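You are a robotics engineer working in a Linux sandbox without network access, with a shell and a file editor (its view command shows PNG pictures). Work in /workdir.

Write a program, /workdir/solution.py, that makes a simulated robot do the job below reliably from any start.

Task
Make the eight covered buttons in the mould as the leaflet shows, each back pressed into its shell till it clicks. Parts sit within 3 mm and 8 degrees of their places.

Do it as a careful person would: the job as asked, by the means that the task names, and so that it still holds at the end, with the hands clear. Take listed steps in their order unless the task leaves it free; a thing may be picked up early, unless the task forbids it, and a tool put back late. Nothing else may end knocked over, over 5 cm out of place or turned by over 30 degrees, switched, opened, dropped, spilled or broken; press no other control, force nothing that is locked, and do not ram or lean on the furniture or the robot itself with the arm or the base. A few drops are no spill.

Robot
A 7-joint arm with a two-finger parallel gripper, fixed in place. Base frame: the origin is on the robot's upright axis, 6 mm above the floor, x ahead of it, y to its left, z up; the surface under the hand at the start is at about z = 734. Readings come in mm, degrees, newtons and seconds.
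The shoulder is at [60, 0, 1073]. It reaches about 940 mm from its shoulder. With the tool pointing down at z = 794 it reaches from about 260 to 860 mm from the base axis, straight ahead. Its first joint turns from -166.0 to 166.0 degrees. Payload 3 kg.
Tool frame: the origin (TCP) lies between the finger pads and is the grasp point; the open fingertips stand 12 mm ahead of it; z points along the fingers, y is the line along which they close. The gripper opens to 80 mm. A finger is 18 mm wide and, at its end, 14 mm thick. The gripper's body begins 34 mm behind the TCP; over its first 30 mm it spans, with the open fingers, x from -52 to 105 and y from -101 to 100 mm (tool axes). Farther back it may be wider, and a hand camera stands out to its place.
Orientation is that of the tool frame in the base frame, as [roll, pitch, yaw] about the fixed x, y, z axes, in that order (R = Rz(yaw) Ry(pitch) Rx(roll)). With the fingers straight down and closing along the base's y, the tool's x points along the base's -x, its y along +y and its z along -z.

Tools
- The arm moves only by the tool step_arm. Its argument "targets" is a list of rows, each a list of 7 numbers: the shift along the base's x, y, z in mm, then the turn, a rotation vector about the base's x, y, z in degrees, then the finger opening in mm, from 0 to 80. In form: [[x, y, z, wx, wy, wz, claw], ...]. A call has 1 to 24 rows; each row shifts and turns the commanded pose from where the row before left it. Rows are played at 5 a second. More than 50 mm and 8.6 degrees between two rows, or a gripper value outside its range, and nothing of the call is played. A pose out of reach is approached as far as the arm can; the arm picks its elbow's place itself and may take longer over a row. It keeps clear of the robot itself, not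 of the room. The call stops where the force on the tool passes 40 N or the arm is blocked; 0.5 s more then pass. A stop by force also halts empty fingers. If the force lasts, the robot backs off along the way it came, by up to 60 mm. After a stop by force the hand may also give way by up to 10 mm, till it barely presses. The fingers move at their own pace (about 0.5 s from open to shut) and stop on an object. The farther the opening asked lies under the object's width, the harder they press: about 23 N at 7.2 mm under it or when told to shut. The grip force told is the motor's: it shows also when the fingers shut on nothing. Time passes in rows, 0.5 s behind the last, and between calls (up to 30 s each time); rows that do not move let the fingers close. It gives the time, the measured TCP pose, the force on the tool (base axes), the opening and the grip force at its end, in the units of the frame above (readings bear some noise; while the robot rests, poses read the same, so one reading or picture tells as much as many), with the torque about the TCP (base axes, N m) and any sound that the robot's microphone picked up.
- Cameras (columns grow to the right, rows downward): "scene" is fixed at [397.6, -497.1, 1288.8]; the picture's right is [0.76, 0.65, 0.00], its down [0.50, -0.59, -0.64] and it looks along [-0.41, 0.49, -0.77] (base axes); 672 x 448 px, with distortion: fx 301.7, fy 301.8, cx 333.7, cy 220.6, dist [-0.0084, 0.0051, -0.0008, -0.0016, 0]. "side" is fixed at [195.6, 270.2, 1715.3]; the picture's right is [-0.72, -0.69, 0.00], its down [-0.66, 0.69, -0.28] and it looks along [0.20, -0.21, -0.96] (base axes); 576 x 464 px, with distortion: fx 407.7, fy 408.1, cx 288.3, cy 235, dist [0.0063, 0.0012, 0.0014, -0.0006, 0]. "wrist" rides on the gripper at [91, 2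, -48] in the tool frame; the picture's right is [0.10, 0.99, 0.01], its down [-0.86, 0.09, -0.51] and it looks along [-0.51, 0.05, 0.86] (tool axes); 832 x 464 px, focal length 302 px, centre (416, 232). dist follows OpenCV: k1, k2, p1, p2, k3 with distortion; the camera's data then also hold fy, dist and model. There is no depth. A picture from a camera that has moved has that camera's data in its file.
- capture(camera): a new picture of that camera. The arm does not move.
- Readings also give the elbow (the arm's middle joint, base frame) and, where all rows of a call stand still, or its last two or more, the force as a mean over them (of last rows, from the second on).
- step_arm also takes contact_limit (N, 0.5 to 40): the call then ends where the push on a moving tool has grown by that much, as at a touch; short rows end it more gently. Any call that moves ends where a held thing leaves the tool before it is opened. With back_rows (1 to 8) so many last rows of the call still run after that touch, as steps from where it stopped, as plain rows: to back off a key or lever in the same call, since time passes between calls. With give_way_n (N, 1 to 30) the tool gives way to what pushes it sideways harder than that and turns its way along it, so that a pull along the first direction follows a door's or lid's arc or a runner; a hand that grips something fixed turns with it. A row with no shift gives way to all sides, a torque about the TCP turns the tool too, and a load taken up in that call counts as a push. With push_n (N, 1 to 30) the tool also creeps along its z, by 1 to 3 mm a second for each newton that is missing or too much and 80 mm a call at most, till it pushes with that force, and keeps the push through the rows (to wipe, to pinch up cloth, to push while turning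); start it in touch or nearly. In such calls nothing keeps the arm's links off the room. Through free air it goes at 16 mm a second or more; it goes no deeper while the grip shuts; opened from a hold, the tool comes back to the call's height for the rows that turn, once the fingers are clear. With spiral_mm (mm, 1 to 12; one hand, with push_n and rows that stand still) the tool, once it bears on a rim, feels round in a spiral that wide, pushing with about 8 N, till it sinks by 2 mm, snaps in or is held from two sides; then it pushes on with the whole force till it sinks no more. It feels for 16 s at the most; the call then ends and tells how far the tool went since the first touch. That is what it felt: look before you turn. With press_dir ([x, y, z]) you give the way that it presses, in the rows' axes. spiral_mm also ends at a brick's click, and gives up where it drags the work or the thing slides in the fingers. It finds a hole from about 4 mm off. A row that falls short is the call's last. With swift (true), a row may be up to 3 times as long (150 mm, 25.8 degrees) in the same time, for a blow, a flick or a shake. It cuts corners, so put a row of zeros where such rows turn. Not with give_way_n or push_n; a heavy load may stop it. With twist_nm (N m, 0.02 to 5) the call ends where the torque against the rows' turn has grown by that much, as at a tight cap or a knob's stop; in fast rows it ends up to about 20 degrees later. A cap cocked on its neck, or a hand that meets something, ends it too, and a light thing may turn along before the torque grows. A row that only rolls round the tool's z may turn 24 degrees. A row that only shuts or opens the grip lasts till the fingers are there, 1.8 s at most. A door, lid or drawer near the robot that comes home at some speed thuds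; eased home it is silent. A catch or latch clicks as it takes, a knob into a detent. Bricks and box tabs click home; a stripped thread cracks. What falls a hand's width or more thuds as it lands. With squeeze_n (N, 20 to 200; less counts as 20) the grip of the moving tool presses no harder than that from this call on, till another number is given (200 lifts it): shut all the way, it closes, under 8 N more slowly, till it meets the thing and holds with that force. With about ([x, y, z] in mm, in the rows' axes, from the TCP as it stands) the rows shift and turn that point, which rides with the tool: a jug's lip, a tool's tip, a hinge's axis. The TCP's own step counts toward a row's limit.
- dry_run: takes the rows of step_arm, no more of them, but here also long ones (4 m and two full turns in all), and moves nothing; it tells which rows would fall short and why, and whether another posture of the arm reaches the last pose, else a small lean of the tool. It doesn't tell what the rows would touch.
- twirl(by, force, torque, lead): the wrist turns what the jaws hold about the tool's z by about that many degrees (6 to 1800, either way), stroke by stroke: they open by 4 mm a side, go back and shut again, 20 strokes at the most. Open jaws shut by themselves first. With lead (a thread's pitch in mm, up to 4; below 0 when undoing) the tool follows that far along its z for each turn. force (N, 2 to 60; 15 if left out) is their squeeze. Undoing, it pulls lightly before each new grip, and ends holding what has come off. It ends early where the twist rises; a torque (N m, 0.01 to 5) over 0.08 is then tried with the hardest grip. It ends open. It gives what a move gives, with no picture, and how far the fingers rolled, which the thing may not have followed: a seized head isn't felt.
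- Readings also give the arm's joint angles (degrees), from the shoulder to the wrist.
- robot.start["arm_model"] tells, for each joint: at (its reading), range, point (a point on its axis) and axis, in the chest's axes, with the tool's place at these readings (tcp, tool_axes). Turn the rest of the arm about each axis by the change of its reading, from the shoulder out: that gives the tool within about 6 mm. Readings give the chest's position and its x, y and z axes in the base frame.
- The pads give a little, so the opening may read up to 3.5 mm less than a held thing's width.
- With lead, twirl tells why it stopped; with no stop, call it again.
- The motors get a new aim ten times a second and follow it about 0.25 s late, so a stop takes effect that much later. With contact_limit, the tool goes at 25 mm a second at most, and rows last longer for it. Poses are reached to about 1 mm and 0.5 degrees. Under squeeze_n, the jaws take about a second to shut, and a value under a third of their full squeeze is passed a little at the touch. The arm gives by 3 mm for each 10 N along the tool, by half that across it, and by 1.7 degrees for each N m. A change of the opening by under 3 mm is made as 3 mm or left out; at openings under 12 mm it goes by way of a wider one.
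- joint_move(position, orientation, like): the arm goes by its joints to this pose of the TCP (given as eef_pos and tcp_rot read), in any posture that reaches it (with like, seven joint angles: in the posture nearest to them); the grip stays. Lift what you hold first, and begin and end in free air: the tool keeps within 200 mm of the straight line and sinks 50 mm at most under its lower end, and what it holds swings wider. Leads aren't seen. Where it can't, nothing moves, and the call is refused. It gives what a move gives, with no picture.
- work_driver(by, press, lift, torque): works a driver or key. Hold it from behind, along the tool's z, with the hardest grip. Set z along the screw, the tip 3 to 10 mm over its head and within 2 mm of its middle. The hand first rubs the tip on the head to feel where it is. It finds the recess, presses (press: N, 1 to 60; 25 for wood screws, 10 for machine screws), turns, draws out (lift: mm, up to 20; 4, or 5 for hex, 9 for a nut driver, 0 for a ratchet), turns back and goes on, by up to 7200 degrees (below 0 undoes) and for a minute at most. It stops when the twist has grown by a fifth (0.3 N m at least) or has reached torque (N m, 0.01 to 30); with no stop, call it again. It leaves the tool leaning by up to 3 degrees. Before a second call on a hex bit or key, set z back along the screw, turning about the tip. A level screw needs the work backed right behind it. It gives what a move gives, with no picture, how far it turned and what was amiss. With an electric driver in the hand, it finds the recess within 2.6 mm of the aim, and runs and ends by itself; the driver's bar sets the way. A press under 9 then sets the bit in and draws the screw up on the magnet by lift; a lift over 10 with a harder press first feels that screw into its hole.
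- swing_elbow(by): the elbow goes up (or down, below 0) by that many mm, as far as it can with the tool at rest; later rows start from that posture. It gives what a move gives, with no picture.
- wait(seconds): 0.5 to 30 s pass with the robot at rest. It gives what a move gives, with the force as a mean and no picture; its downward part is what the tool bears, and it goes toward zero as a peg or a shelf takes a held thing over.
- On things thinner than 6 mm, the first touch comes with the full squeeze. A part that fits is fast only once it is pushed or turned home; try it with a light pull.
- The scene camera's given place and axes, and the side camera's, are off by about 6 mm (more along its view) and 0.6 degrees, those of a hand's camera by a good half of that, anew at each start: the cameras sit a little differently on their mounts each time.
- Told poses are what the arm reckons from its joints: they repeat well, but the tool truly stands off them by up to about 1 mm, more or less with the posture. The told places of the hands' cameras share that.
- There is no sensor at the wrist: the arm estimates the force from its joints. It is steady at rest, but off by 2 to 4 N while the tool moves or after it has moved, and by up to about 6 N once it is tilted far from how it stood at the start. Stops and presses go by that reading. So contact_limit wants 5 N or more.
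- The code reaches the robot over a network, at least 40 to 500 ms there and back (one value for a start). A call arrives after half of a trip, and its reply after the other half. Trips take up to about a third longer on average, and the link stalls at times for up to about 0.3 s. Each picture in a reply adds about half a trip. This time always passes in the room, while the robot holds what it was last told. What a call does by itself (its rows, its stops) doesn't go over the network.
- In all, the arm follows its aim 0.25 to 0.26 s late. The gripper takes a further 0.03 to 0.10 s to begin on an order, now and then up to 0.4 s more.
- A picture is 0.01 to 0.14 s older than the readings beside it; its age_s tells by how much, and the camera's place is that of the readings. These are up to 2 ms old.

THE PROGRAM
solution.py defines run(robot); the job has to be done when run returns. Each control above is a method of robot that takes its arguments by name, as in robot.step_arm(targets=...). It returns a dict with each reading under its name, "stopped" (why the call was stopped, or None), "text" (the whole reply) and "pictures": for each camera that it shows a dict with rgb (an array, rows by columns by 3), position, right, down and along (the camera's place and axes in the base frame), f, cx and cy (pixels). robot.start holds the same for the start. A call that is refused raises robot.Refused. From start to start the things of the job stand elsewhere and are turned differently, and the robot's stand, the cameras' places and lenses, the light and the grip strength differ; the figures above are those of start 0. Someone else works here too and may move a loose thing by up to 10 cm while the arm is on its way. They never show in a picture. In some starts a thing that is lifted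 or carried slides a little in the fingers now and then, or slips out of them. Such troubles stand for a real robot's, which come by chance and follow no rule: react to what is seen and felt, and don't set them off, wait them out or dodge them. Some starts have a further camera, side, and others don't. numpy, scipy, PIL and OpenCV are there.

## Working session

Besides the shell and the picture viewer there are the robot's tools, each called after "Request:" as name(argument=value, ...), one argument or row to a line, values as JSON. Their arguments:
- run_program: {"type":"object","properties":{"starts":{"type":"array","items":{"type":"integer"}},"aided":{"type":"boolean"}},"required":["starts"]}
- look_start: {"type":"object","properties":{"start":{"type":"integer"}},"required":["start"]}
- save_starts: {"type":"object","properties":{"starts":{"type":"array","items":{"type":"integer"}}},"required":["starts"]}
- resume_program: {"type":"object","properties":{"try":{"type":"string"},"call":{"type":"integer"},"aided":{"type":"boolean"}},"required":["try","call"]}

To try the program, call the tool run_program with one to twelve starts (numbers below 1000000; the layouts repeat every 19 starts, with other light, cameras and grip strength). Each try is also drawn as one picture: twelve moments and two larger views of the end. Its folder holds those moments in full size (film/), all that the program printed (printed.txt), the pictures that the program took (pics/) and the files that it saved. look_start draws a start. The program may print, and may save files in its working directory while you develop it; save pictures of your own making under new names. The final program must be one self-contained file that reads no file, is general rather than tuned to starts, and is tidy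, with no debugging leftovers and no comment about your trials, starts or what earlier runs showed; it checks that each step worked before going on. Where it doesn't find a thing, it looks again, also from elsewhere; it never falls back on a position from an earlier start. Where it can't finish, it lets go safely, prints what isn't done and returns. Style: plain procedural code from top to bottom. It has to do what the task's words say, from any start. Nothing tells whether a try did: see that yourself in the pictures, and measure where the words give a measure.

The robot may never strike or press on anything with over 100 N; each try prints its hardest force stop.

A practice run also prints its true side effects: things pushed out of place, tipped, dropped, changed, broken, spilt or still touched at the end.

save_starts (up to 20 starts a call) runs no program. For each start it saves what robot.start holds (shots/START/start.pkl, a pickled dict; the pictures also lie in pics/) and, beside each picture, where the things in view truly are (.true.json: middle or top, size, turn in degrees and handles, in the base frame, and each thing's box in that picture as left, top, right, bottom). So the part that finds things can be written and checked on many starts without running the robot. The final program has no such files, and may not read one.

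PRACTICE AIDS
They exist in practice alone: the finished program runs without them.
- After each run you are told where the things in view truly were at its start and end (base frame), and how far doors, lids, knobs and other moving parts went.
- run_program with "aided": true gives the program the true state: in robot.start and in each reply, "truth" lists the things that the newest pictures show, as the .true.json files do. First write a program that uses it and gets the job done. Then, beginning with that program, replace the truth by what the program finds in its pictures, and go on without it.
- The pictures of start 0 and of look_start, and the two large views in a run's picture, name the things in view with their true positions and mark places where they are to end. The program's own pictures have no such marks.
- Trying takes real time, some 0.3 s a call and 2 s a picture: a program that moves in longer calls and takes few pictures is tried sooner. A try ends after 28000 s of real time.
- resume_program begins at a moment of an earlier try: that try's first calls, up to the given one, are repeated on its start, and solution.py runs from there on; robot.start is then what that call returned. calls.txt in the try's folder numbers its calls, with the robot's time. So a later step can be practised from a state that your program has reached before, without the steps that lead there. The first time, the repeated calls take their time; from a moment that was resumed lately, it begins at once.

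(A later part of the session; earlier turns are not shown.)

```bash
cd /workdir && awk 'length>120{print FILENAME": "FNR": "$0}' src/*.py; wc -l solution.py; sed -n 1,420p solution.py
```

```text
src/c_parts.py: 121:     part['dbg'] = np.round([middle.min() / ring.min(), ring.min() / ring.max(), ring.min(), table_round(views, part)], 2)
src/c_parts.py: 246:     rings = [(radius / 2, 0), (radius - 1.7, 1.5), (radius, 5)] if part['kind'] == 'shell' else [(radius / 2, 0), (radius, 0)]
src/d_arm.py: 54:         log('   move', np.round(pose, 1), ARM['claw'], 'e', np.round(reading['eef_pos'] - pose[:3], 1) if first + 24 >= len(rows) else '', reading['wrist_force'], reading['opening'], {k: v for k, v in reading.items() if k not in ('stopped', 'text', 'time', 'eef_pos', 'tcp_rot', 'wrist_force', 'ft_torque', 'opening', 'finger_force', 'joint angles', 'elbow', "joints allow a turn about the tool's z of", 'chest position', 'chest axes', 'truth', 'pictures', 'mean force')} or '', 'STOP ' + reading['stopped'] if reading['stopped'] else '')
src/f_setup.py: 63:     log(len([log('stock', part['kind'], part['size'], part['at'], to_mould(part['at']).round(), part['yaw'], round(part['score'], 2), part['dbg']) for part in WORLD['parts']]))
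src/g_work.py: 26:     log('in well', name_of(home), fit['at'] - home['at'], round(fit['score'], 2), wrap(with_shank(views, fit)['yaw'] - home['yaw'], 180) * (home['kind'] == 'back'), like, fit.get('dbg'))
src/g_work.py: 62:             log(*[('STRAY', name_of(stray), stray['at'], stray['lean'], stray['yaw'], stray['score'], stray.get('shank')) for stray in WORLD['parts'][-1:] if 'views' in stray])
src/g_work.py: 98:         log('near', [(name_of(p), p['at'], p['yaw'], p['lean'], round(settle([view], part)['score'], 2), p.get('shank')) for p in [part]])
src/g_work.py: 132:     log('in hand', name_of(part), shifts[score.argmax()], score.max().round(2), score[abs(shifts[:, 0]) < 1.8].max().round(2), 'hang', part['hang'])
src/g_work.py: 239:     log('square', name_of(home), (fit['at'] - home['at']) @ WORLD['axes'], round(fit['score'], 2), round(wrap(fit['yaw'] - home['yaw'], 180)))
1229 solution.py
"""Covered buttons: eight shells go into the mould, then a back is pressed into each till it clicks.

Everything is found with the hand camera, whose seat is first fitted against the mould. The leaflet's order is kept:
large, medium and small shells, then the backs, each with its shank along the mould.
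"""
import cv2
import numpy as np
from scipy import ndimage as ndi
from scipy.optimize import least_squares
from scipy.spatial.transform import Rotation as Rot

# The kit's proportions in mm; its scale is measured. The mould's u axis runs across it, away from
# the robot, and its v axis along it.
KINDS = ('shell', 'back')
SIZES = ('large', 'medium', 'small')
COUNT = (3, 3, 2)
RADIUS = dict(shell=np.array([19.0, 16.0, 13.0]), back=np.array([17.0, 14.0, 11.0]))
HEIGHT = dict(shell=11.0, back=14.5)
SPACING, MOULD_HEIGHT, WELL_DEPTH, TAB_HEIGHT = 58.0, 20.0, 6.0, 6.0
WELL_UV = np.array([(u, v) for u in (-.5, .5) for v in (-1.5, -.5, .5, 1.5)]) * SPACING
# A back's shank is a plate with round corners and a hole: place along it, height and direction of the normal.
SHANK_RIM = ([(side * 6, h, 90 - side * 90) for side in (-1, 1) for h in np.arange(3.5, 11.6)]
             + [(x, 14.5, 90) for x in np.arange(-3, 3.1)] + [(x, 2.9, -90) for x in np.arange(-5.5, 6)]
             + [(3 * np.sign(90 - a) + 3 * np.cos(np.radians(a)), 11.5 + 3 * np.sin(np.radians(a)), a)
                for a in (22, 45, 68, 112, 135, 158)])
SHANK_HOLE = [(2 * np.cos(np.radians(a)), 9.3 + 2 * np.sin(np.radians(a)), a) for a in range(0, 360, 45)]

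SHOULDER = np.array([60.0, 0.0, 1073.0])
WRIST = 207.0         # the wrist lies this far behind the TCP
TIP = 12.0            # the fingertips stand this far ahead of the TCP
FINGER_CORNER = np.array([9.0, 0.0, TIP])
GRIP_HEIGHT = dict(shell=(4.5, 2.5), back=(5.8, 4.8))    # fingertips over a part's foot: hand upright, hand leaning
HOVER = 68.0          # the TCP's height over the table between places
SURVEY = 215.0        # and for pictures of the whole table
SURVEY_SHIFTS = (0.0, -30.0, 25.0)    # when these are taken again, it is from a little aside
WORK_AREA = (300.0, 450.0)            # parts are looked for this far from the mould's middle, in u and v
ROUGH_TOP = 760.0     # rough height of the work, only for aiming the first pictures
DRAG = 26.0           # an overturned back is dragged this far to right it
TRIES = 7             # grips spent on one step before the next is taken up
UP = np.array([0.0, 0.0, 1.0])
CIRCLE = np.array([(np.cos(a), np.sin(a), 0) for a in np.radians(range(0, 360, 15))])

ARM = {}              # commanded pose and last reading
WORLD = {}            # what has been measured: camera correction, mould, parts, obstacles


# ---------------------------------------------------------------- geometry

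def wrap(angle, period=360.0):
    return (angle + period / 2) % period - period / 2


def bearing(p):
    return np.degrees(np.arctan2(p[1], p[0]))


def heading(deg):
    a = np.radians(deg)
    return np.stack([np.cos(a), np.sin(a), 0 * a], -1)


def turned(yaw):
    return Rot.from_euler('z', yaw, degrees=True).as_matrix()


def tool_axes(yaw, pitch=0.0):
    """Fingers down, the camera looking along yaw; pitch leans the wrist away from the camera."""
    return Rot.from_euler('yz', [pitch, yaw], degrees=True).as_matrix() @ np.diag([-1.0, 1.0, -1.0])


def lattice(xs, ys, zs=(0.0,)):
    return np.stack(np.meshgrid(xs, ys, zs, indexing='ij'), -1).reshape(-1, 3).astype(float)


def apart(p, q):
    return np.linalg.norm((np.asarray(p) - q)[..., :2], axis=-1)


def from_mould(u, v, h=0.0):
    """Base-frame point at (u, v) from the mould's middle and h above the table."""
    return WORLD['foot'] + WORLD['axes'] @ [u, v, h]


def to_mould(points):
    return (points - WORLD['foot']) @ WORLD['axes']


def set_mould(top, yaw, scale):
    WORLD.update(foot=top - UP * MOULD_HEIGHT * scale, yaw=yaw, axes=turned(yaw), scale=scale)


def off_mould(points, half=(SPACING, 2 * SPACING)):
    """Level distance from the mould's outline, below zero inside it."""
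    d = abs(to_mould(points)[..., :2]) - WORLD['scale'] * np.array(half)
    return np.linalg.norm(np.maximum(d, 0), axis=-1) + np.minimum(d.max(-1), 0)


def off_mould_and_tabs(points):
    return np.minimum(off_mould(points), off_mould(points, (11, 2 * SPACING + 22)))


def on_table(place):
    return off_mould_and_tabs(place) > 4 and (abs(to_mould(place)[:2]) < WORK_AREA).all()


def behind_mould(view, points, margin=1.0):
    ray = view['pos'] - points
    below = WORLD['foot'][2] + MOULD_HEIGHT * WORLD['scale'] - points[..., 2:]
    return (below[..., 0] > 4) & (off_mould(points + ray * below / ray[..., 2:]) < margin)


def at_home(kind, well):
    """A part as it sits in this well. A part's place is the middle of its foot, its lean a rotation vector."""
    height = MOULD_HEIGHT - WELL_DEPTH + (7 if kind == 'back' else 0)
    at = from_mould(*WORLD['scale'] * np.r_[WELL_UV[well], height])
    return dict(kind=kind, size=WORLD['well_sizes'][well], at=at, yaw=WORLD['yaw'] + 90, lean=np.zeros(3))


def seated():
    return [at_home(kind, well) for well, count in enumerate(WORLD['filled']) for kind in KINDS[:count]]


def radius_of(part):
    return WORLD['scale'] * RADIUS[part['kind']][part['size']]


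def axes_of(part):
    return Rot.from_rotvec(part['lean'], degrees=True).as_matrix()


def is_stray(part):
    """A part that has fallen, and doesn't simply stand on the table, keeps the pictures that it was found in."""
    return 'views' in part


def is_on_edge(part):
    return np.linalg.norm(part['lean']) > 40


def is_overturned(part):
    return part['kind'] == 'back' and np.linalg.norm(part['lean']) > 120


def taken_by_rim(part):
    """A back that stands is gripped by its shank, anything else by its rim."""
    return part['kind'] == 'shell' or is_on_edge(part)


def on_part(part, points):
    """Points given from the part's foot in its own axes and at the kit's nominal scale, in the base frame."""
    return part['at'] + WORLD['scale'] * points @ axes_of(part).T


def name_of(part):
    return f"{SIZES[part['size']]} {part['kind']}"


# ---------------------------------------------------------------- pictures

def make_view(picture, reading):
    """A hand-camera picture with its camera, its edges, and a mask of what the hand leaves clear."""
    u, _, vt = np.linalg.svd(np.array([picture['right'], picture['down'], picture['along']], float).T)
    view = dict(rgb=picture['rgb'].astype(np.float32), f=picture['f'], pos=np.array(picture['position'], float),
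                R=u @ vt, c=np.array([picture['cx'], picture['cy']]) - .5)
    view['told'] = view['pos'], view['R']
    view = corrected(view, WORLD['camera'])
    view['clear'] = np.zeros(view['rgb'].shape[:2], np.float32)
    view['clear'][3:-3, 3:-3] = 1
    axes = Rot.from_euler('xyz', reading['tcp_rot'], degrees=True).as_matrix()
    half = reading['opening'] / 2
    finger = np.r_[lattice((-9, 9), (half - 1, half + 17), [TIP - 1]),
                   lattice((-14, 14), (half - 1, half + 31), (-18, -34))]
    for piece in (finger, finger * [1, -1, 1], lattice((-30, 30), (-100, 100), (-32, -45))):
        corners = project(view, reading['eef_pos'] + piece @ axes.T)
        cv2.fillConvexPoly(view['clear'], cv2.convexHull(corners.astype(np.int32)), 0)
    soft = cv2.GaussianBlur(np.log(view['rgb'] + 60), (0, 0), .8)
    gy, gx = np.gradient(soft, axis=(0, 1))
    view['slope'] = np.sqrt((gx * gx + gy * gy).mean(2))
    peak = (cv2.dilate(view['slope'], np.ones((5, 5))) + .012) ** 2
    view['edges'] = np.dstack([(gx * gx - gy * gy).mean(2) / peak, 2 * (gx * gy).mean(2) / peak, view['clear']])
    return view


def corrected(view, camera):
    pos, axes = view['told']
    return dict(view, pos=pos + axes @ camera[:3], R=axes @ Rot.from_rotvec(camera[3:6], degrees=True).as_matrix())


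def project(view, points):
    q = (points - view['pos']) @ view['R']
    return np.clip(q[..., :2] / np.maximum(q[..., 2:], 1e-3) * view['f'] + view['c'], -1e4, 1e4)


def sample(view, points, layer='rgb'):
    """Values of a picture layer at a 2-D array of base-frame points."""
    return cv2.remap(view[layer], project(view, points).astype(np.float32), None, cv2.INTER_LINEAR)


def level_grid(centre, half, step):
    span = np.arange(-half, half + step / 2, step)
    return centre + lattice(span, span).reshape(len(span), len(span), 3)


# ---------------------------------------------------------------- the mould

def spot_mould(view):
    """Finds the two rows of four dark wells in one picture, or returns None."""
    ahead = view['pos'] + 250 * heading(bearing(view['R'][:, 2]))
    grid = level_grid(np.r_[ahead[:2], ROUGH_TOP], 520, 1.5)
    grey = sample(view, grid).mean(2)
    ratio = grey / (cv2.morphologyEx(grey, cv2.MORPH_CLOSE, np.ones((35, 35))) + 1)
    spots, radii = [], []
    for level in (.62, .74, .84):
        for contour in cv2.findContours((ratio < level).astype(np.uint8), cv2.RETR_LIST, cv2.CHAIN_APPROX_NONE)[0]:
            area = cv2.contourArea(contour)
            (col, row), r = cv2.minEnclosingCircle(contour)
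            if 6 < r < 20 and area > .72 * np.pi * r * r and ratio[int(row), int(col)] < level:
                spot = complex(*(grid[0, 0, :2] + 1.5 * np.array([row, col])))
                if all(abs(spot - other) > 10 for other in spots):
                    spots.append(spot)
                    radii.append(1.5 * np.sqrt(area / np.pi))
    spots, radii, wells = np.array(spots), np.array(radii), WELL_UV @ [1, 1j]
    guesses = [first + (wells - wells[k]) * (second - first) / (1j * SPACING)
               for first in spots for second in spots[abs(abs(spots - first) / SPACING - 1) < .3] for k in (0, 2, 5)]
    fits = []
    for guess in guesses:
        gap = abs(guess[:, None] - spots)
        hit, found = gap.min(1) < 8, spots[gap.argmin(1)]
        if hit.sum() >= 6 and hit.reshape(2, 4).any(0).all():
            turn, middle = np.linalg.lstsq(np.c_[wells, np.ones(8)][hit], found[hit], rcond=None)[0]
            miss = abs(middle + wells * turn - found)[hit].mean()
            if miss < 2 and (turn / middle).real > 0:
                fits.append(dict(score=hit.sum() - miss, hit=hit, scale=abs(turn), yaw=np.angle(turn, deg=True),
                                 top=np.r_[middle.real, middle.imag, ROUGH_TOP], radii=radii[gap.argmin(1)] / abs(turn),
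                                 pixels=project(view, np.c_[found.real, found.imag, np.full(8, ROUGH_TOP)])))
    return max(fits, key=lambda fit: fit['score'], default=None)


def mould_edges():
    """Points on the outline and the wells of the mould's top, their normals, and which are outline."""
    rows = [(side * SPACING, v, 0, side, 0, 0, 1) for side in (-1, 1) for v in np.linspace(-110, 110, 80)]
    rows += [(u, side * 2 * SPACING, 0, 0, side, 0, 1)
             for side in (-1, 1) for u in np.linspace(-54, 54, 50) if abs(u) > 20]
    for (u, v), size in zip(WELL_UV, WORLD['well_sizes']):
        rows += [(*([u, v, -1.7] + (RADIUS['shell'][size] + .4) * d), *-d, 0) for d in heading(np.arange(0, 360, 7.5))]
    rows = np.array(rows)
    return rows[:, :3], rows[:, 3:6], rows[:, 6] > 0


def find_steps(view, pixels, normals, reach):
    """The strongest bright-to-dark step along each normal, and where one was found."""
    grey = (view['rgb'].mean(2) + view['rgb'][..., 2]) / 2
    along = np.arange(-reach - 1, reach + 1.01, .25)
    lines = pixels[:, None] + along[:, None] * normals[:, None]
    across = (normals[:, ::-1] * [1, -1])[:, None]
    profile = np.mean([ndi.map_coordinates(grey, (lines + k * across).transpose(2, 0, 1)[::-1], order=1)
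                       for k in (-1, 0, 1)], axis=0)
    fall = -4 * ndi.gaussian_filter1d(profile, 2.4, axis=1, order=1)
    k = fall[:, 4:-4].argmax(1) + 4
    a, b, c = (fall[np.arange(len(k)), k + j] for j in (-1, 0, 1))
    shift = along[k] + .25 * np.clip(.5 * (a - c) / np.minimum(a - 2 * b + c, -1e-6), -1, 1)
    clear = ndi.map_coordinates(view['clear'], lines.transpose(2, 0, 1)[::-1], order=0).all(1)
    return pixels + shift[:, None] * normals, clear & (b > 3) & (k > 4) & (k < len(along) - 5)


def calibrate(views, touched=None):
    """Fits the hand camera's seat and the mould to several pictures together; False if they disagree.

    The unknowns x are the camera's shift (0-2) and turn (3-5), the middle of the mould's top (6-8), its yaw (9),
    scale (10) and tilt (11, 12), and the bias of the edges in pixels (13).
    """
    spots = [view['mould'] for view in views if view['mould']]
    if len(spots) < 2:
        return False
    radii = np.ma.median(np.ma.array([spot['radii'] for spot in spots], mask=[~spot['hit'] for spot in spots]), axis=0)
    WORLD['well_sizes'] = np.repeat(range(3), COUNT)[np.argsort(np.argsort(-radii.filled(radii.mean())))]
    points, normals, outer = mould_edges()

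    def placed(x, local):
        return x[6:9] + x[10] * local @ Rot.from_euler('xyz', x[[11, 12, 9]], degrees=True).as_matrix().T

    def priors(x):
        off_touch = 0 if touched is None else x[8] - touched
        return np.r_[x[:3] / 4, x[3:6] / .5, x[11:13] / .1, x[13] / .3, 300 * off_touch]

    def well_misses(x):
        wells = placed(x, np.c_[WELL_UV, np.full(8, -1.5)])
        misses = [(project(corrected(view, x), wells) - view['mould']['pixels'])[view['mould']['hit']].ravel()
                  for view in views if view['mould']]
        return np.concatenate(misses + [priors(x)])

    def edge_misses(x, seen):
        at = placed(x, points)
        return np.concatenate([((project(corrected(view, x), at[ok]) - steps) * across).sum(1) + x[13]
                               for view, ok, steps, across in seen] + [priors(x)])

    x = np.r_[np.zeros(6), spots[0]['top'], spots[0]['yaw'], spots[0]['scale'], 0, 0, 0]
    x = least_squares(well_misses, x, loss='soft_l1', x_scale='jac').x
    for reach in (4, 2):
        seen = []
        at, out = placed(x, points), normals @ turned(x[9]).T
        for view in (corrected(view, x) for view in views):
            pixels, ray = project(view, at), at - view['pos']
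            across = (project(view, at + .1 * np.cross(UP, out)) - pixels)[:, ::-1] * [-1, 1]
            across /= np.linalg.norm(across, axis=1, keepdims=True) + 1e-9
            steps, ok = find_steps(view, pixels, across, reach)
            slant = (ray * out).sum(1) / -ray[:, 2]
            ok &= (slant > .02) & (outer | (slant < .9))
            seen.append((view, ok, steps[ok], across[ok]))
        fit = least_squares(edge_misses, x, args=(seen,), loss='soft_l1', f_scale=.5, x_scale='jac')
        x = fit.x
    if len(fit.fun) < 200 or np.median(abs(fit.fun)) > .8:
        return False
    WORLD['camera'] = x[:6]
    set_mould(x[6:9], x[9], x[10])
    return True


# ---------------------------------------------------------------- the parts

def along_edges(view, field, points, tangents):
    """How clearly these samples of a picture's edge layer show an edge along each tangent (0 to 1)."""
    run = (project(view, points + .1 * tangents) - project(view, points)) @ [1, 1j]
    across = ((1j * run / (abs(run) + 1e-9)) ** 2).astype(np.complex64)
    return np.sqrt(np.clip(field[..., 0] * across.real + field[..., 1] * across.imag, 0, 1))


def edge_support(view, points, tangents):
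    """How clearly the picture shows an edge along each tangent, and whether the point is in sight."""
    field = sample(view, points, 'edges')
    seen = (field[..., 2] > .99) & ~behind_mould(view, points)
    return along_edges(view, field, points, tangents) * seen, seen


def round_edges(view, part):
    """Points, from the part's foot, and tangents of the arcs that it shows to this camera.

    An arc is a radius, a height and a range of angles, counted from the side that is nearest to the camera.
    """
    radius, axes = RADIUS[part['kind']][part['size']], axes_of(part)
    ray = (view['pos'] - part['at']) @ axes
    slant = apart(ray, 0) / (abs(ray[2]) + 1e-6)
    if is_overturned(part):
        face, far_face = (2.8, .2) if ray[2] > 0 else (.2, 2.8)
        arcs = [(radius - .2, far_face, -75, 76, 7.5), (radius - .2, face, 105, 256, 7.5), (radius, 1.5, 90, 271, 180)]
    elif part['kind'] == 'back' and slant < 1.15:
        arcs = [(radius, 3.7, 0, 360, 7.5)]
    elif part['kind'] == 'back':
        arcs = [(radius - .2, 3.6, 0, 360, 7.5), (radius - .4, .7, -75, 76, 7.5)]
    elif ray[2] < 0 or slant > 2.2:
        arcs = [(radius - 1.7, 1.3, -80, 81, 8), (radius - .8, 10.7, -90, 91 if ray[2] < 0 else 270, 8)]
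    elif slant < .45:
        arcs = [(radius / 2 + .15, 6.0, 0, 360, 12), (radius - .1, 5.0, -80, 81, 10), (radius - .1, 10.1, 90, 271, 10)]
    else:
        arcs = [(radius / 2 + .15, 6.0, 0, 360, 12), (radius - 1.7, 1.5, -70, 71, 10),
                (radius - .3, 10.1, 105, 256, 12.5), (radius - 1.8, 10.7, 90, 271, 12)]
    rows = np.array([(r, h, angle) for r, h, *angles in arcs for angle in np.arange(*angles)])
    out = heading(bearing(ray) + rows[:, 2])
    return on_part(part, rows[:, :1] * out + rows[:, 1:2] * UP) - part['at'], np.cross(UP, out) @ axes.T


def shank_edges(view, part, yaws):
    """For each of these yaws of a shank: points, tangents and visibility of its near face, far face and end."""
    axes = axes_of(part)
    ray = (view['pos'] - part['at']) @ axes
    x, h, angle = np.array(SHANK_RIM + SHANK_HOLE).T[..., None]
    along, across = heading(yaws)[:, None], heading(yaws + 90)[:, None]
    out = np.cos(np.radians(angle)) * along + np.sin(np.radians(angle)) * UP
    front, end = across * np.sign(across @ ray)[..., None], along * np.sign(along @ ray)[..., None]
    near = x * along + h * UP + 2 * front
    past_disc = apart(near + ray * (h - 1.5) / (abs(ray[2]) + 1e-6), 0) > RADIUS['back'][part['size']] + 1
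    lines = [(near, np.cross(out, across), (ray[2] > 0) | past_disc),
             (near - 4 * front, np.cross(out, across), (out @ ray > 0) & (np.arange(len(x)) < len(SHANK_RIM))),
             (6 * end + 2.9 * UP + np.arange(-1.5, 2)[:, None] * across, across, True)]
    return [(on_part(part, points), tangents @ axes.T, shown) for points, tangents, shown in lines]


def match(views, part, places):
    """How well the pictures show the part at each of these places (0 to 1)."""
    total, count = 0, 0
    for view in views:
        points, tangents = round_edges(view, part)
        if is_overturned(part):
            face, along, shown = shank_edges(view, part, np.array([part['yaw']]))[0]
            points, tangents = np.r_[points, face[shown][::2] - part['at']], np.r_[tangents, along[shown][::2]]
        support, seen = edge_support(view, places[:, None] + points, tangents)
        total, count = total + support.mean(1), count + seen.mean(1)
    return total / np.maximum(count, .45)


def settle(views, part, reach=3.0):
    """The part moved, by up to reach, to where it fits the pictures best."""
    for half, step in ((reach, .75), (.6, .15)):
        places = level_grid(part['at'], half, step).reshape(-1, 3)
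        score = match(views, part, places)
        part = dict(part, at=places[score.argmax()], score=score.max())
    return part


def with_shank(views, part):
    """The part with the direction of its shank, and how clearly that shows."""
    if part['kind'] == 'shell':
        return dict(part, yaw=0.0, shank=0.0)
    yaws, total, count = np.arange(0, 180, 2.0), 0, 1e-6
    for view in views:
        ray = view['pos'] - part['at']
        for points, tangents, shown in shank_edges(view, part, yaws):
            support, seen = edge_support(view, points, tangents)
            weight = shown * np.linalg.norm(np.cross(tangents, ray), axis=-1) / (ray @ ray)
            total, count = total + (support * weight).sum(1), count + (seen * weight).sum(1)
    best = (total - .3 * count).argmax()
    return dict(part, yaw=yaws[best], shank=total[best] / count[best])


def colours_round(views, middle, spokes):
    """The colours that the pictures show at the ends of these spokes, where they are in sight."""
    points = (middle + spokes)[None]
    return np.concatenate([sample(view, points)[edge_support(view, points, spokes)[1]] for view in views]) + 1
```

```bash
cd /workdir && sed -n 420,830p solution.py
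```

```text
def table_round(views, part):
    """How much of the part's surroundings has the table's colour (0 to 1)."""
    middle, spokes = at_height(part['at'], WORLD['foot'][2] + 4), (radius_of(part) + 9) * CIRCLE
    clear = off_mould_and_tabs(middle + spokes)
    colours = colours_round(views, middle, spokes[clear >= min(6, clear.max())])
    to_table, to_white = (np.log(colours / WORLD[name]).std(1) for name in ('table', 'white'))
    return (to_table < to_white).sum() / max(len(colours), 1)


def looks_like(views, part):
    """A shell has a pale middle in a coloured or dark ring; a back is bare metal."""
    centre = on_part(part, (6 if part['kind'] == 'shell' else 3) * UP)
    colours = [colours_round(views, centre, share * radius_of(part) * CIRCLE @ axes_of(part).T) for share in (.3, .72)]
    if not all(map(len, colours)):
        return False
    middle, ring = (np.median(seen, axis=0) / WORLD['white'] for seen in colours)
    if part['kind'] == 'shell':
        return middle.min() > 1.6 * ring.min()
    return middle.min() < 1.3 * ring.min() and ring.min() > max(.8 * ring.max(), .3)


def ring_map(view, grid, step):
    """For each cell, how well a circle of any part's size is seen round it, and how much of that is in sight."""
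    field = sample(view, grid, 'edges')
    gx, gy = np.gradient(cv2.GaussianBlur(np.log(sample(view, grid) + 60), (0, 0), .8), axis=(0, 1))
    peak = (cv2.dilate(np.sqrt((gx * gx + gy * gy).mean(2)), np.ones((3, 3))) + .012) ** 2
    seen = (field[..., 2] > .99).astype(np.float32)
    twice_cos, twice_sin = (gx * gx - gy * gy).mean(2) / peak * seen, 2 * (gx * gy).mean(2) / peak * seen
    offset = level_grid(np.zeros(3), 22 * step, step) @ [1, 1j, 0]
    best = 0
    for radius in WORLD['scale'] * np.r_[RADIUS['shell'] / 2, RADIUS['back']]:
        ring = np.maximum(1 - abs(abs(offset) - radius) / step, 0)
        ring = ring / ring.sum() * np.exp(2j * np.angle(offset))
        best = np.maximum(best, cv2.filter2D(twice_cos, -1, ring.real) + cv2.filter2D(twice_sin, -1, ring.imag))
    return best * seen, seen


def ring_peaks(views, centre, half):
    """Places over the table, level with centre, that are the middle of something round; the best first."""
    grid = level_grid(centre, half, 1.0)
    total, count = np.sum([ring_map(view, grid, 1.0) for view in views], axis=0)
    rings = total / np.maximum(count, min(len(views), 2))
    peaks = (rings > .1) & (rings == cv2.dilate(rings, np.ones((15, 15))))
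    return [place for place in grid[peaks][np.argsort(-rings[peaks])] if on_table(place)][:50]


def find_parts(views):
    """All shells and backs that stand on the table."""
    parts = []
    for place in ring_peaks(views, WORLD['foot'] + 4.2 * UP, 480):
        guess = dict(at=at_height(place, WORLD['foot'][2]), lean=np.zeros(3))
        fits = [settle(views, dict(guess, kind=kind, size=size), 3.0) for kind in KINDS for size in range(3)]
        fits = [fit for fit in fits if fit['score'] > .44 and looks_like(views, fit)]
        if fits and table_round(views, fits[0]) > .6:
            parts.append(max(fits, key=lambda fit: fit['score']))
    parts.sort(key=lambda part: -part['score'])
    parts = [part for k, part in enumerate(parts) if all(apart(part['at'], other['at']) > 18 for other in parts[:k])]
    parts = [with_shank(views, part) for part in parts]
    return [part for part in parts if part['kind'] == 'shell' or part['shank'] > .18]


# ---------------------------------------------------------------- parts that have fallen

def half_sphere(count):
    """That many upward directions, evenly spread."""
    z = (np.arange(count) + .5) / count
    return np.sqrt(1 - z * z)[:, None] * heading(137.5 * np.arange(count)) + z[:, None] * UP


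def floor_under(points):
    """The height over the table that a loose part cannot be below at these places."""
    floor = np.where(off_mould(points) < -1.5, MOULD_HEIGHT, 0)
    for well, count in enumerate(WORLD['filled']):
        shell = at_home('shell', well)
        reach, height = ((1.5, -WELL_DEPTH), (0, 0), (-1.5, 4.5))[count]
        floor[apart(points, shell['at']) < radius_of(shell) + reach] = MOULD_HEIGHT + height
    return WORLD['scale'] * floor


def find_circles(views, centre, radius):
    """Middles and axes of the circles that show best near centre, at any height and leaning by up to 50 degrees."""
    step, margin = 1.25, 16
    cells = np.arange(-72 - margin, 73 + margin) * step
    box = at_height(centre, WORLD['foot'][2]) + lattice(cells, cells, np.arange(40) * step).reshape(-1, 40, 3)
    directions, axes = half_sphere(60), half_sphere(200)[128:]
    support = np.zeros((len(directions), len(box), 40 + 2 * margin), np.uint8)
    for view in views:
        field = sample(view, box, 'edges')
        field *= ((field[..., 2] > .99) & ~behind_mould(view, box))[..., None]
        for layer, direction in zip(support, directions):
            clarity = along_edges(view, field, box[:, 12:13], direction)
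            layer[:, margin:-margin] += (200 / len(views) * clarity).astype(np.uint8)
    support[:, :, margin:-margin] *= to_mould(box)[..., 2] > floor_under(box) - 2
    support = support.reshape(len(directions), len(cells), len(cells), -1)
    best, best_axis = np.zeros((2, 145, 145, 40), np.uint16)
    for k, axis in enumerate(axes):
        spokes = heading(np.arange(0, 360, 10)) @ axes_of(dict(lean=lean_toward(axis))).T
        votes = np.zeros_like(best)
        for spoke in spokes:
            x, y, z = np.round(margin + radius * spoke / step).astype(int)
            votes += support[abs(directions @ np.cross(axis, spoke)).argmax(), x:x + 145, y:y + 145, z:z + 40]
        best_axis[votes > best] = k
        best = np.maximum(best, votes)
    peaks = best == ndi.maximum_filter(best, 7)
    middles = box.reshape(len(cells), len(cells), 40, 3)[margin:-margin, margin:-margin]
    order = np.argsort(best[peaks])[::-1][:40]
    return zip(middles[peaks][order], axes[best_axis[peaks][order]])


def propped_guesses(views, part, centre):
    """For places along the mould's walls near centre, the best fit of a part that leans on the wall."""
    points, normals, outer = mould_edges()
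    for point, normal in zip(points[outer][::6], normals[outer][::6]):
        place, along = from_mould(*WORLD['scale'] * (point + 4 * normal)), np.cross(UP, WORLD['axes'] @ normal)
        if apart(place, centre) < 100:
            fits = [dict(part, at=place, lean=slope * along) for slope in range(50, 86, 7)]
            fits = [settle(views, dict(fit, at=place - to_mould(underside(fit))[:, 2].min() * UP), 9.0) for fit in fits]
            yield max(fits, key=lambda fit: fit['score'])


def lean_toward(axis):
    return np.degrees(np.arctan2(apart(axis, 0), axis[2])) * heading(bearing(axis) + 90)


def settle_leaning(views, part):
    """The part moved and tipped a little, to where it fits the pictures best. It keeps these for a later look."""
    steps = np.arange(-2, 3)
    for size in (1.2, .8, .4):
        places, fits = part['at'] + .8 * size * lattice(steps, steps, steps), []
        for tip in Rot.from_rotvec(4 * size * lattice(steps, steps) @ axes_of(part).T, degrees=True):
            fit = dict(part, lean=lean_toward(tip.apply(axes_of(part)[:, 2])))
            score = match(views, fit, places)
            fits.append(dict(fit, at=places[score.argmax()], score=score.max()))
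        part = max(fits, key=lambda fit: fit['score'])
    fits = [with_shank(views, fit) for fit in (part, settle(views, dict(part, lean=np.zeros(3))))]
    return dict(max(fits, key=lambda fit: fit['score'] + fit['shank']), views=views)


def underside(part):
    radius = RADIUS[part['kind']][part['size']]
    rings = [(radius / 2, 0), (radius - 1.7, 1.5), (radius, 5)] if part['kind'] == 'shell' else [(radius / 2, 0), (radius, 0)]
    return on_part(part, np.concatenate([r * CIRCLE + h * UP for r, h in rings]))


def can_lie_so(views, part):
    """Whether a fit rests on what is below it, is no part already known, and looks as the part should."""
    points = underside(part)
    gap = (to_mould(points)[:, 2] - floor_under(points)).min()
    known = [apart(other['at'], part['at']) < 12 for other in WORLD['parts']]
    known += [apart(other['at'], part['at']) < 10 for other in seated() if other['kind'] == 'back']
    known += [np.linalg.norm(other['at'] - part['at']) < 4.5 for other in seated() if other['kind'] == part['kind']]
    steepest = 88 if abs(off_mould(part['at'])) < 9 else 50
    if any(known) or not -2.5 < gap < 7 or np.linalg.norm(part['lean']) > steepest:
        return False
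    rays = [(view['pos'] - part['at']) @ axes_of(part) for view in views]
    facing = np.array([ray[2] / np.linalg.norm(ray) for ray in rays])
    views = [view for view, share in zip(views, facing) if share > facing.max() - .3]
    return looks_like(views, part) if part['kind'] == 'shell' else part['shank'] > .3


def find_strays(views, part, centre):
    """Parts like this one that lie near centre at any height and slant, such as on the mould."""
    share, height = (.5, 6) if part['kind'] == 'shell' else (1, 3.7)
    guesses = [dict(part, at=middle - WORLD['scale'] * height * axis, lean=lean_toward(axis))
               for middle, axis in find_circles(views, centre, share * radius_of(part))]
    fits = [settle_leaning(views, guess) for guess in [*guesses, *propped_guesses(views, part, centre)]]
    return [fit for fit in fits if fit['score'] > .5 and can_lie_so(views, fit)]


def settle_overturned(views, part, place, yaws):
    """The best fit near place of a back that lies on its rim and its shank, tipped about one of these directions."""
    radius = RADIUS['back'][part['size']]
    slope = np.arctan2(11, radius - 1.3)
    foot = at_height(place, WORLD['foot'][2] + WORLD['scale'] * (radius * np.sin(slope) + 3.3 * np.cos(slope)))
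    lean = 180 - np.degrees(slope)
    fits = [settle(views, dict(part, at=foot, yaw=yaw, lean=lean * heading(yaw)), 7.5) for yaw in yaws]
    return dict(max(fits, key=lambda fit: fit['score']), views=views)


def find_overturned(views, part, centre):
    """Backs like this one that lie upside down on the table near centre."""
    fits = []
    for place in ring_peaks(views, at_height(centre, WORLD['foot'][2] + 10), 130):
        if all(apart(place, other['at']) > 22 for other in WORLD['parts']):
            fit = settle_overturned(views, part, place, range(0, 360, 15))
            fits.append(settle_overturned(views, part, fit['at'], fit['yaw'] + np.arange(-9, 10, 3)))
    return [fit for fit in fits if fit['score'] > .41 and on_table(fit['at']) and table_round(views, fit) > .7]


def seen_again(view, part):
    """The part as it shows with one more picture, taken from right above it."""
    if is_overturned(part):
        return settle_overturned(part['views'] + [view, view], part, part['at'], part['yaw'] + np.arange(-9, 10, 3))
    if is_stray(part):
        return settle_leaning(part['views'] + [view, view], part)
    return with_shank([view], settle([view], part, 7.5))


# ---------------------------------------------------------------- the arm

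def take_reading(reading, share=1.0):
    """Draws the pose that is kept as the commanded one toward the measured one; a stop or a jolt resets the robot's."""
    slip = Rot.from_euler('xyz', reading['tcp_rot'], degrees=True) * Rot.from_matrix(ARM['axes'].T)
    ARM.update(reading=reading, at=ARM['at'] + share * (reading['eef_pos'] - ARM['at']),
               axes=Rot.from_rotvec(share * slip.as_rotvec()).as_matrix() @ ARM['axes'])


def wrist_yaw(at, yaw):
    """The yaw, unwound so that it lies in the wrist's range at that place."""
    return bearing(at) + 45 + wrap(yaw - bearing(at) - 45)


def hand_pose():
    """The commanded pose as [x, y, z, yaw, pitch]."""
    return np.r_[ARM['at'], bearing(ARM['axes'][:, 1]) - 90, np.degrees(np.arcsin(ARM['axes'][2, 0]))]


def poses_along(corners, step, turn):
    """Poses on the straight legs between these, at most step mm and turn degrees apart."""
    corners = [np.r_[pose[:3], wrist_yaw(pose, pose[3]), pose[4]] for pose in corners]
    poses = []
    for a, b in zip(corners, corners[1:]):
        count = int(np.ceil(max(1, np.linalg.norm(b[:3] - a[:3]) / step - .05, np.linalg.norm(b[3:] - a[3:]) / turn)))
        poses += list(np.linspace(a, b, count + 1)[1:])
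    return poses


def rows_through(corners, step, turn):
    """Rows that lead from the commanded pose through these poses, and where they end."""
    at, axes, rows = ARM['at'], ARM['axes'], []
    for pose in poses_along([hand_pose(), *corners], step, turn):
        shift = np.round(pose[:3] - at, 1)
        twist = Rot.from_matrix(tool_axes(*pose[3:]) @ axes.T).as_rotvec(degrees=True)
        twist = np.round(twist / max(1, np.linalg.norm(twist) / (turn + .4)), 1)
        rows.append([*shift.tolist(), *twist.tolist(), ARM['claw']])
        at, axes = at + shift, Rot.from_rotvec(twist, degrees=True).as_matrix() @ axes
    return rows, at, axes


def move(robot, to=None, yaw=None, pitch=None, claw=None, step=40.0, rest=0, **options):
    """A straight move of the TCP in rows of at most step mm; what isn't given stays as it is."""
    now = hand_pose()
    pose = np.r_[now[:3] if to is None else to, now[3] if yaw is None else yaw, now[4] if pitch is None else pitch]
    if claw is not None:
        ARM['claw'] = round(float(np.clip(claw, 0, 80)), 1)
    rows, ARM['at'], ARM['axes'] = rows_through([pose], step, 8.0)
    rows += [[0.0] * 6 + [ARM['claw']]] * rest
    for first in range(0, len(rows), 24):
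        ARM['reading'] = reading = robot.step_arm(targets=rows[first:first + 24], **options)
        if reading['stopped']:
            take_reading(reading)
            return reading
    if 'foot' not in WORLD or pose[2] > WORLD['foot'][2] + HOVER - 5:
        take_reading(reading, 1.0 if np.linalg.norm(reading['eef_pos'] - ARM['at']) > 2.2 else .25)
    return reading


def in_reach(robot, corners):
    return 'would fall short' not in robot.dry_run(targets=rows_through(corners, 200.0, 60.0)[0][:24])['text']


def at_height(place, z):
    return np.r_[place[:2], z]


def press_down(robot, lowest, force):
    """Creeps down till the hand pushes with that force, a click is heard or lowest is reached."""
    free, stops = move(robot, rest=2)['wrist_force'][2], 0
    while True:
        reading = move(robot, at_height(ARM['at'], max(ARM['at'][2] - 2, lowest)), step=1.0, rest=2)
        clicked = any(word in str(reading.get('heard')) for word in ('snap', 'click'))
        stops += bool(reading['stopped'])
        firm = reading['wrist_force'][2] - free > force or stops > 1
        if clicked or firm or 'left the tool' in str(reading['stopped']) or ARM['at'][2] < lowest + .2:
            return dict(z=reading['eef_pos'][2], firm=firm, clicked=clicked)


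def look(robot):
    return make_view(robot.capture(camera='wrist')['pictures']['wrist'], ARM['reading'])


# ---------------------------------------------------------------- room for the hand

MAP_HALF, MAP_STEP = 620.0, 2.0
# Points on the gripper's body and its camera, in the tool's frame.
BODY = np.r_[lattice((-36, 36), np.linspace(-103, 103, 11), (-34, -110)), lattice([0], (-103, 103), (-34, -110)),
             lattice((-52, 60, 80, 100, 122), (-30, 0, 30), (-34, -70))]


def map_room(views):
    """Maps the distance to whatever is neither bare table, mould nor part; all of that is taken to be tall."""
    grid = level_grid(WORLD['foot'], MAP_HALF, MAP_STEP)
    busy, seen = np.zeros(grid.shape[:2], bool), np.zeros(grid.shape[:2], bool)
    for view in views:
        clear = (sample(view, grid, 'clear') > .99) & (apart(grid, view['pos']) < 480)
        clear = ndi.binary_erosion(clear, iterations=3)
        busy |= clear & (sample(view, grid, 'slope') > .035) & ~behind_mould(view, grid, 8)
        seen |= clear
    busy &= off_mould_and_tabs(grid) > 20
    for part in WORLD['parts']:
        busy &= apart(grid, part['at']) > RADIUS[part['kind']][part['size']] + 24
    filled = ndi.distance_transform_edt(ndi.distance_transform_edt(seen & ~busy) < 26 / MAP_STEP) > 25 / MAP_STEP
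    solid = ndi.distance_transform_edt(ndi.distance_transform_edt(filled) < 11 / MAP_STEP) < 11 / MAP_STEP
    WORLD['room'] = MAP_STEP * (ndi.distance_transform_edt(~solid) - ndi.distance_transform_edt(solid))


def room_at(points):
    cells = ((points - WORLD['foot'])[..., :2] + MAP_HALF) / MAP_STEP
    return ndi.map_coordinates(WORLD['room'], np.moveaxis(cells, -1, 0), order=1, mode='nearest')


def body_at(pose):
    return pose[:3] + BODY @ tool_axes(*pose[3:]).T


def room_for(pose):
    return room_at(body_at(pose)).min()


def too_low(pose, margin=10):
    """Whether the hand's body would come too near the table, or the mould and its buttons."""
    body = body_at(pose)
    return (to_mould(body)[:, 2] < np.where(off_mould(body) < margin, 44, 18)).any()


def hovering(place, yaw, pitch=0.0):
    return np.r_[place[:2], WORLD['foot'][2] + HOVER, yaw, pitch]


def cramped(pose):
    """By how much the wrist is nearer to the shoulder than it can be with the elbow upright."""
    return max(330 - apart(pose[:3] - WRIST * tool_axes(*pose[3:])[:, 2], SHOULDER), 0)


def route(goal):
    """The poses on the way to goal: straight if there is room, else turning the hand in front of the mould."""
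    start = hand_pose()
    straight = [start] + poses_along([start, goal], 15.0, 8.0)
    room, cramp = [room_for(pose) for pose in straight], [cramped(pose) for pose in straight]
    if min(room) >= min(20, room[0], room[-1]) - 1 and max(cramp) <= max(25, cramp[0], cramp[-1]) + 1:
        return [goal]
    hub = from_mould(-40, 0)
    return [hovering(hub, start[3]), hovering(hub, goal[3]), goal]


def alike(pose, other):
    return apart(pose[:3], other[:3]) < 6 and abs(wrap(pose[3:] - other[3:])).max() < 21


def travel(robot, goal, claw=None):
    """Goes to goal, slowly and feeling its way where the hand passes over other things; False if it was stopped."""
    for pose in route(goal):
        tight = min(map(room_for, poses_along([hand_pose(), pose], 15.0, 8.0))) < 0
        if move(robot, pose[:3], *pose[3:], claw, step=25.0, **(dict(contact_limit=14) if tight else {}))['stopped']:
            return False
    return True


def rise(robot):
    """Straight up to the height for travel, also if a jolt stops the arm on the way."""
    for _ in range(4):
        if not move(robot, at_height(ARM['at'], WORLD['foot'][2] + HOVER), step=20.0)['stopped']:
            break


def lower(robot, to, step=5.0):
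    """A slow move that ends at a touch; False if it did."""
    return not move(robot, to, step=step, rest=1, contact_limit=9)['stopped']


def straighten_arm(robot):
    """Work near the base can leave the arm twisted and short of range; this undoes that, high above the table."""
    joints = ARM['reading']['joint angles']
    if abs(joints[2]) < 70 and abs(joints[4]) < 60:
        return
    place = from_mould(0, 0, SURVEY)
    move(robot, at_height(ARM['at'], place[2]))
    move(robot, place, WORLD['yaw'], -8)
    try:
        take_reading(robot.joint_move(position=place.tolist(), orientation=[180, 0, wrap(WORLD['yaw'] + 180)],
                                      like=[bearing(place - SHOULDER), 10, 0, 140, 0, 40, 0]))
    except robot.Refused as reason:
        print('The arm keeps its posture:', reason)
    move(robot, from_mould(0, 0, HOVER), WORLD['yaw'], 0, step=25.0)


def finger_gap(pose, width, part):
    """The room that the open fingers have beside the other parts and the mould."""
    tips = pose[:3] + lattice((-9.5, 0, 9.5), np.linspace(-1, 1, 15) * (width / 2 + 17), [TIP]) @ tool_axes(*pose[3:]).T
    lowest = tips[:, 2].min()
    discs = [(other, radius_of(other)) for other in WORLD['parts']]
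    discs += [(other, radius_of(other) if other['kind'] == 'shell' else 6) for other in seated()]
    gaps = [apart(tips, other['at']).min() - radius for other, radius in discs
            if 10 < apart(other['at'], part['at']) < 90
            and other['at'][2] + WORLD['scale'] * HEIGHT[other['kind']] > lowest]
    if lowest < WORLD['foot'][2] + WORLD['scale'] * MOULD_HEIGHT:
        gaps.append((off_mould_and_tabs if lowest < WORLD['foot'][2] + TAB_HEIGHT else off_mould)(tips).min())
    return min(gaps + [20])


def grip_pose(part, yaw, pitch, shift):
    """Where the hand grips the part at this yaw and pitch, shifted off its middle."""
    axis, tool = axes_of(part)[:, 2], tool_axes(yaw, pitch)
    if is_on_edge(part):
        overlap = 4.5 + 8 * abs(axis @ tool[:, 1])
        at = on_part(part, (7 if part['kind'] == 'shell' else 1.5) * UP) - tool @ [2 * shift, 0, TIP - overlap]
        return np.r_[at[:2], max(at[2], WORLD['foot'][2] + abs(tool[2]) @ FINGER_CORNER + 1.5), yaw, pitch]
    upright, leaning = GRIP_HEIGHT[part['kind']]
    lift = 7.0 * WORLD['scale'] if is_stray(part) else leaning if pitch else upright
    return np.r_[part['at'] + shift * heading(yaw) + (abs(axis @ tool) @ FINGER_CORNER + lift) * axis, yaw, pitch]
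```

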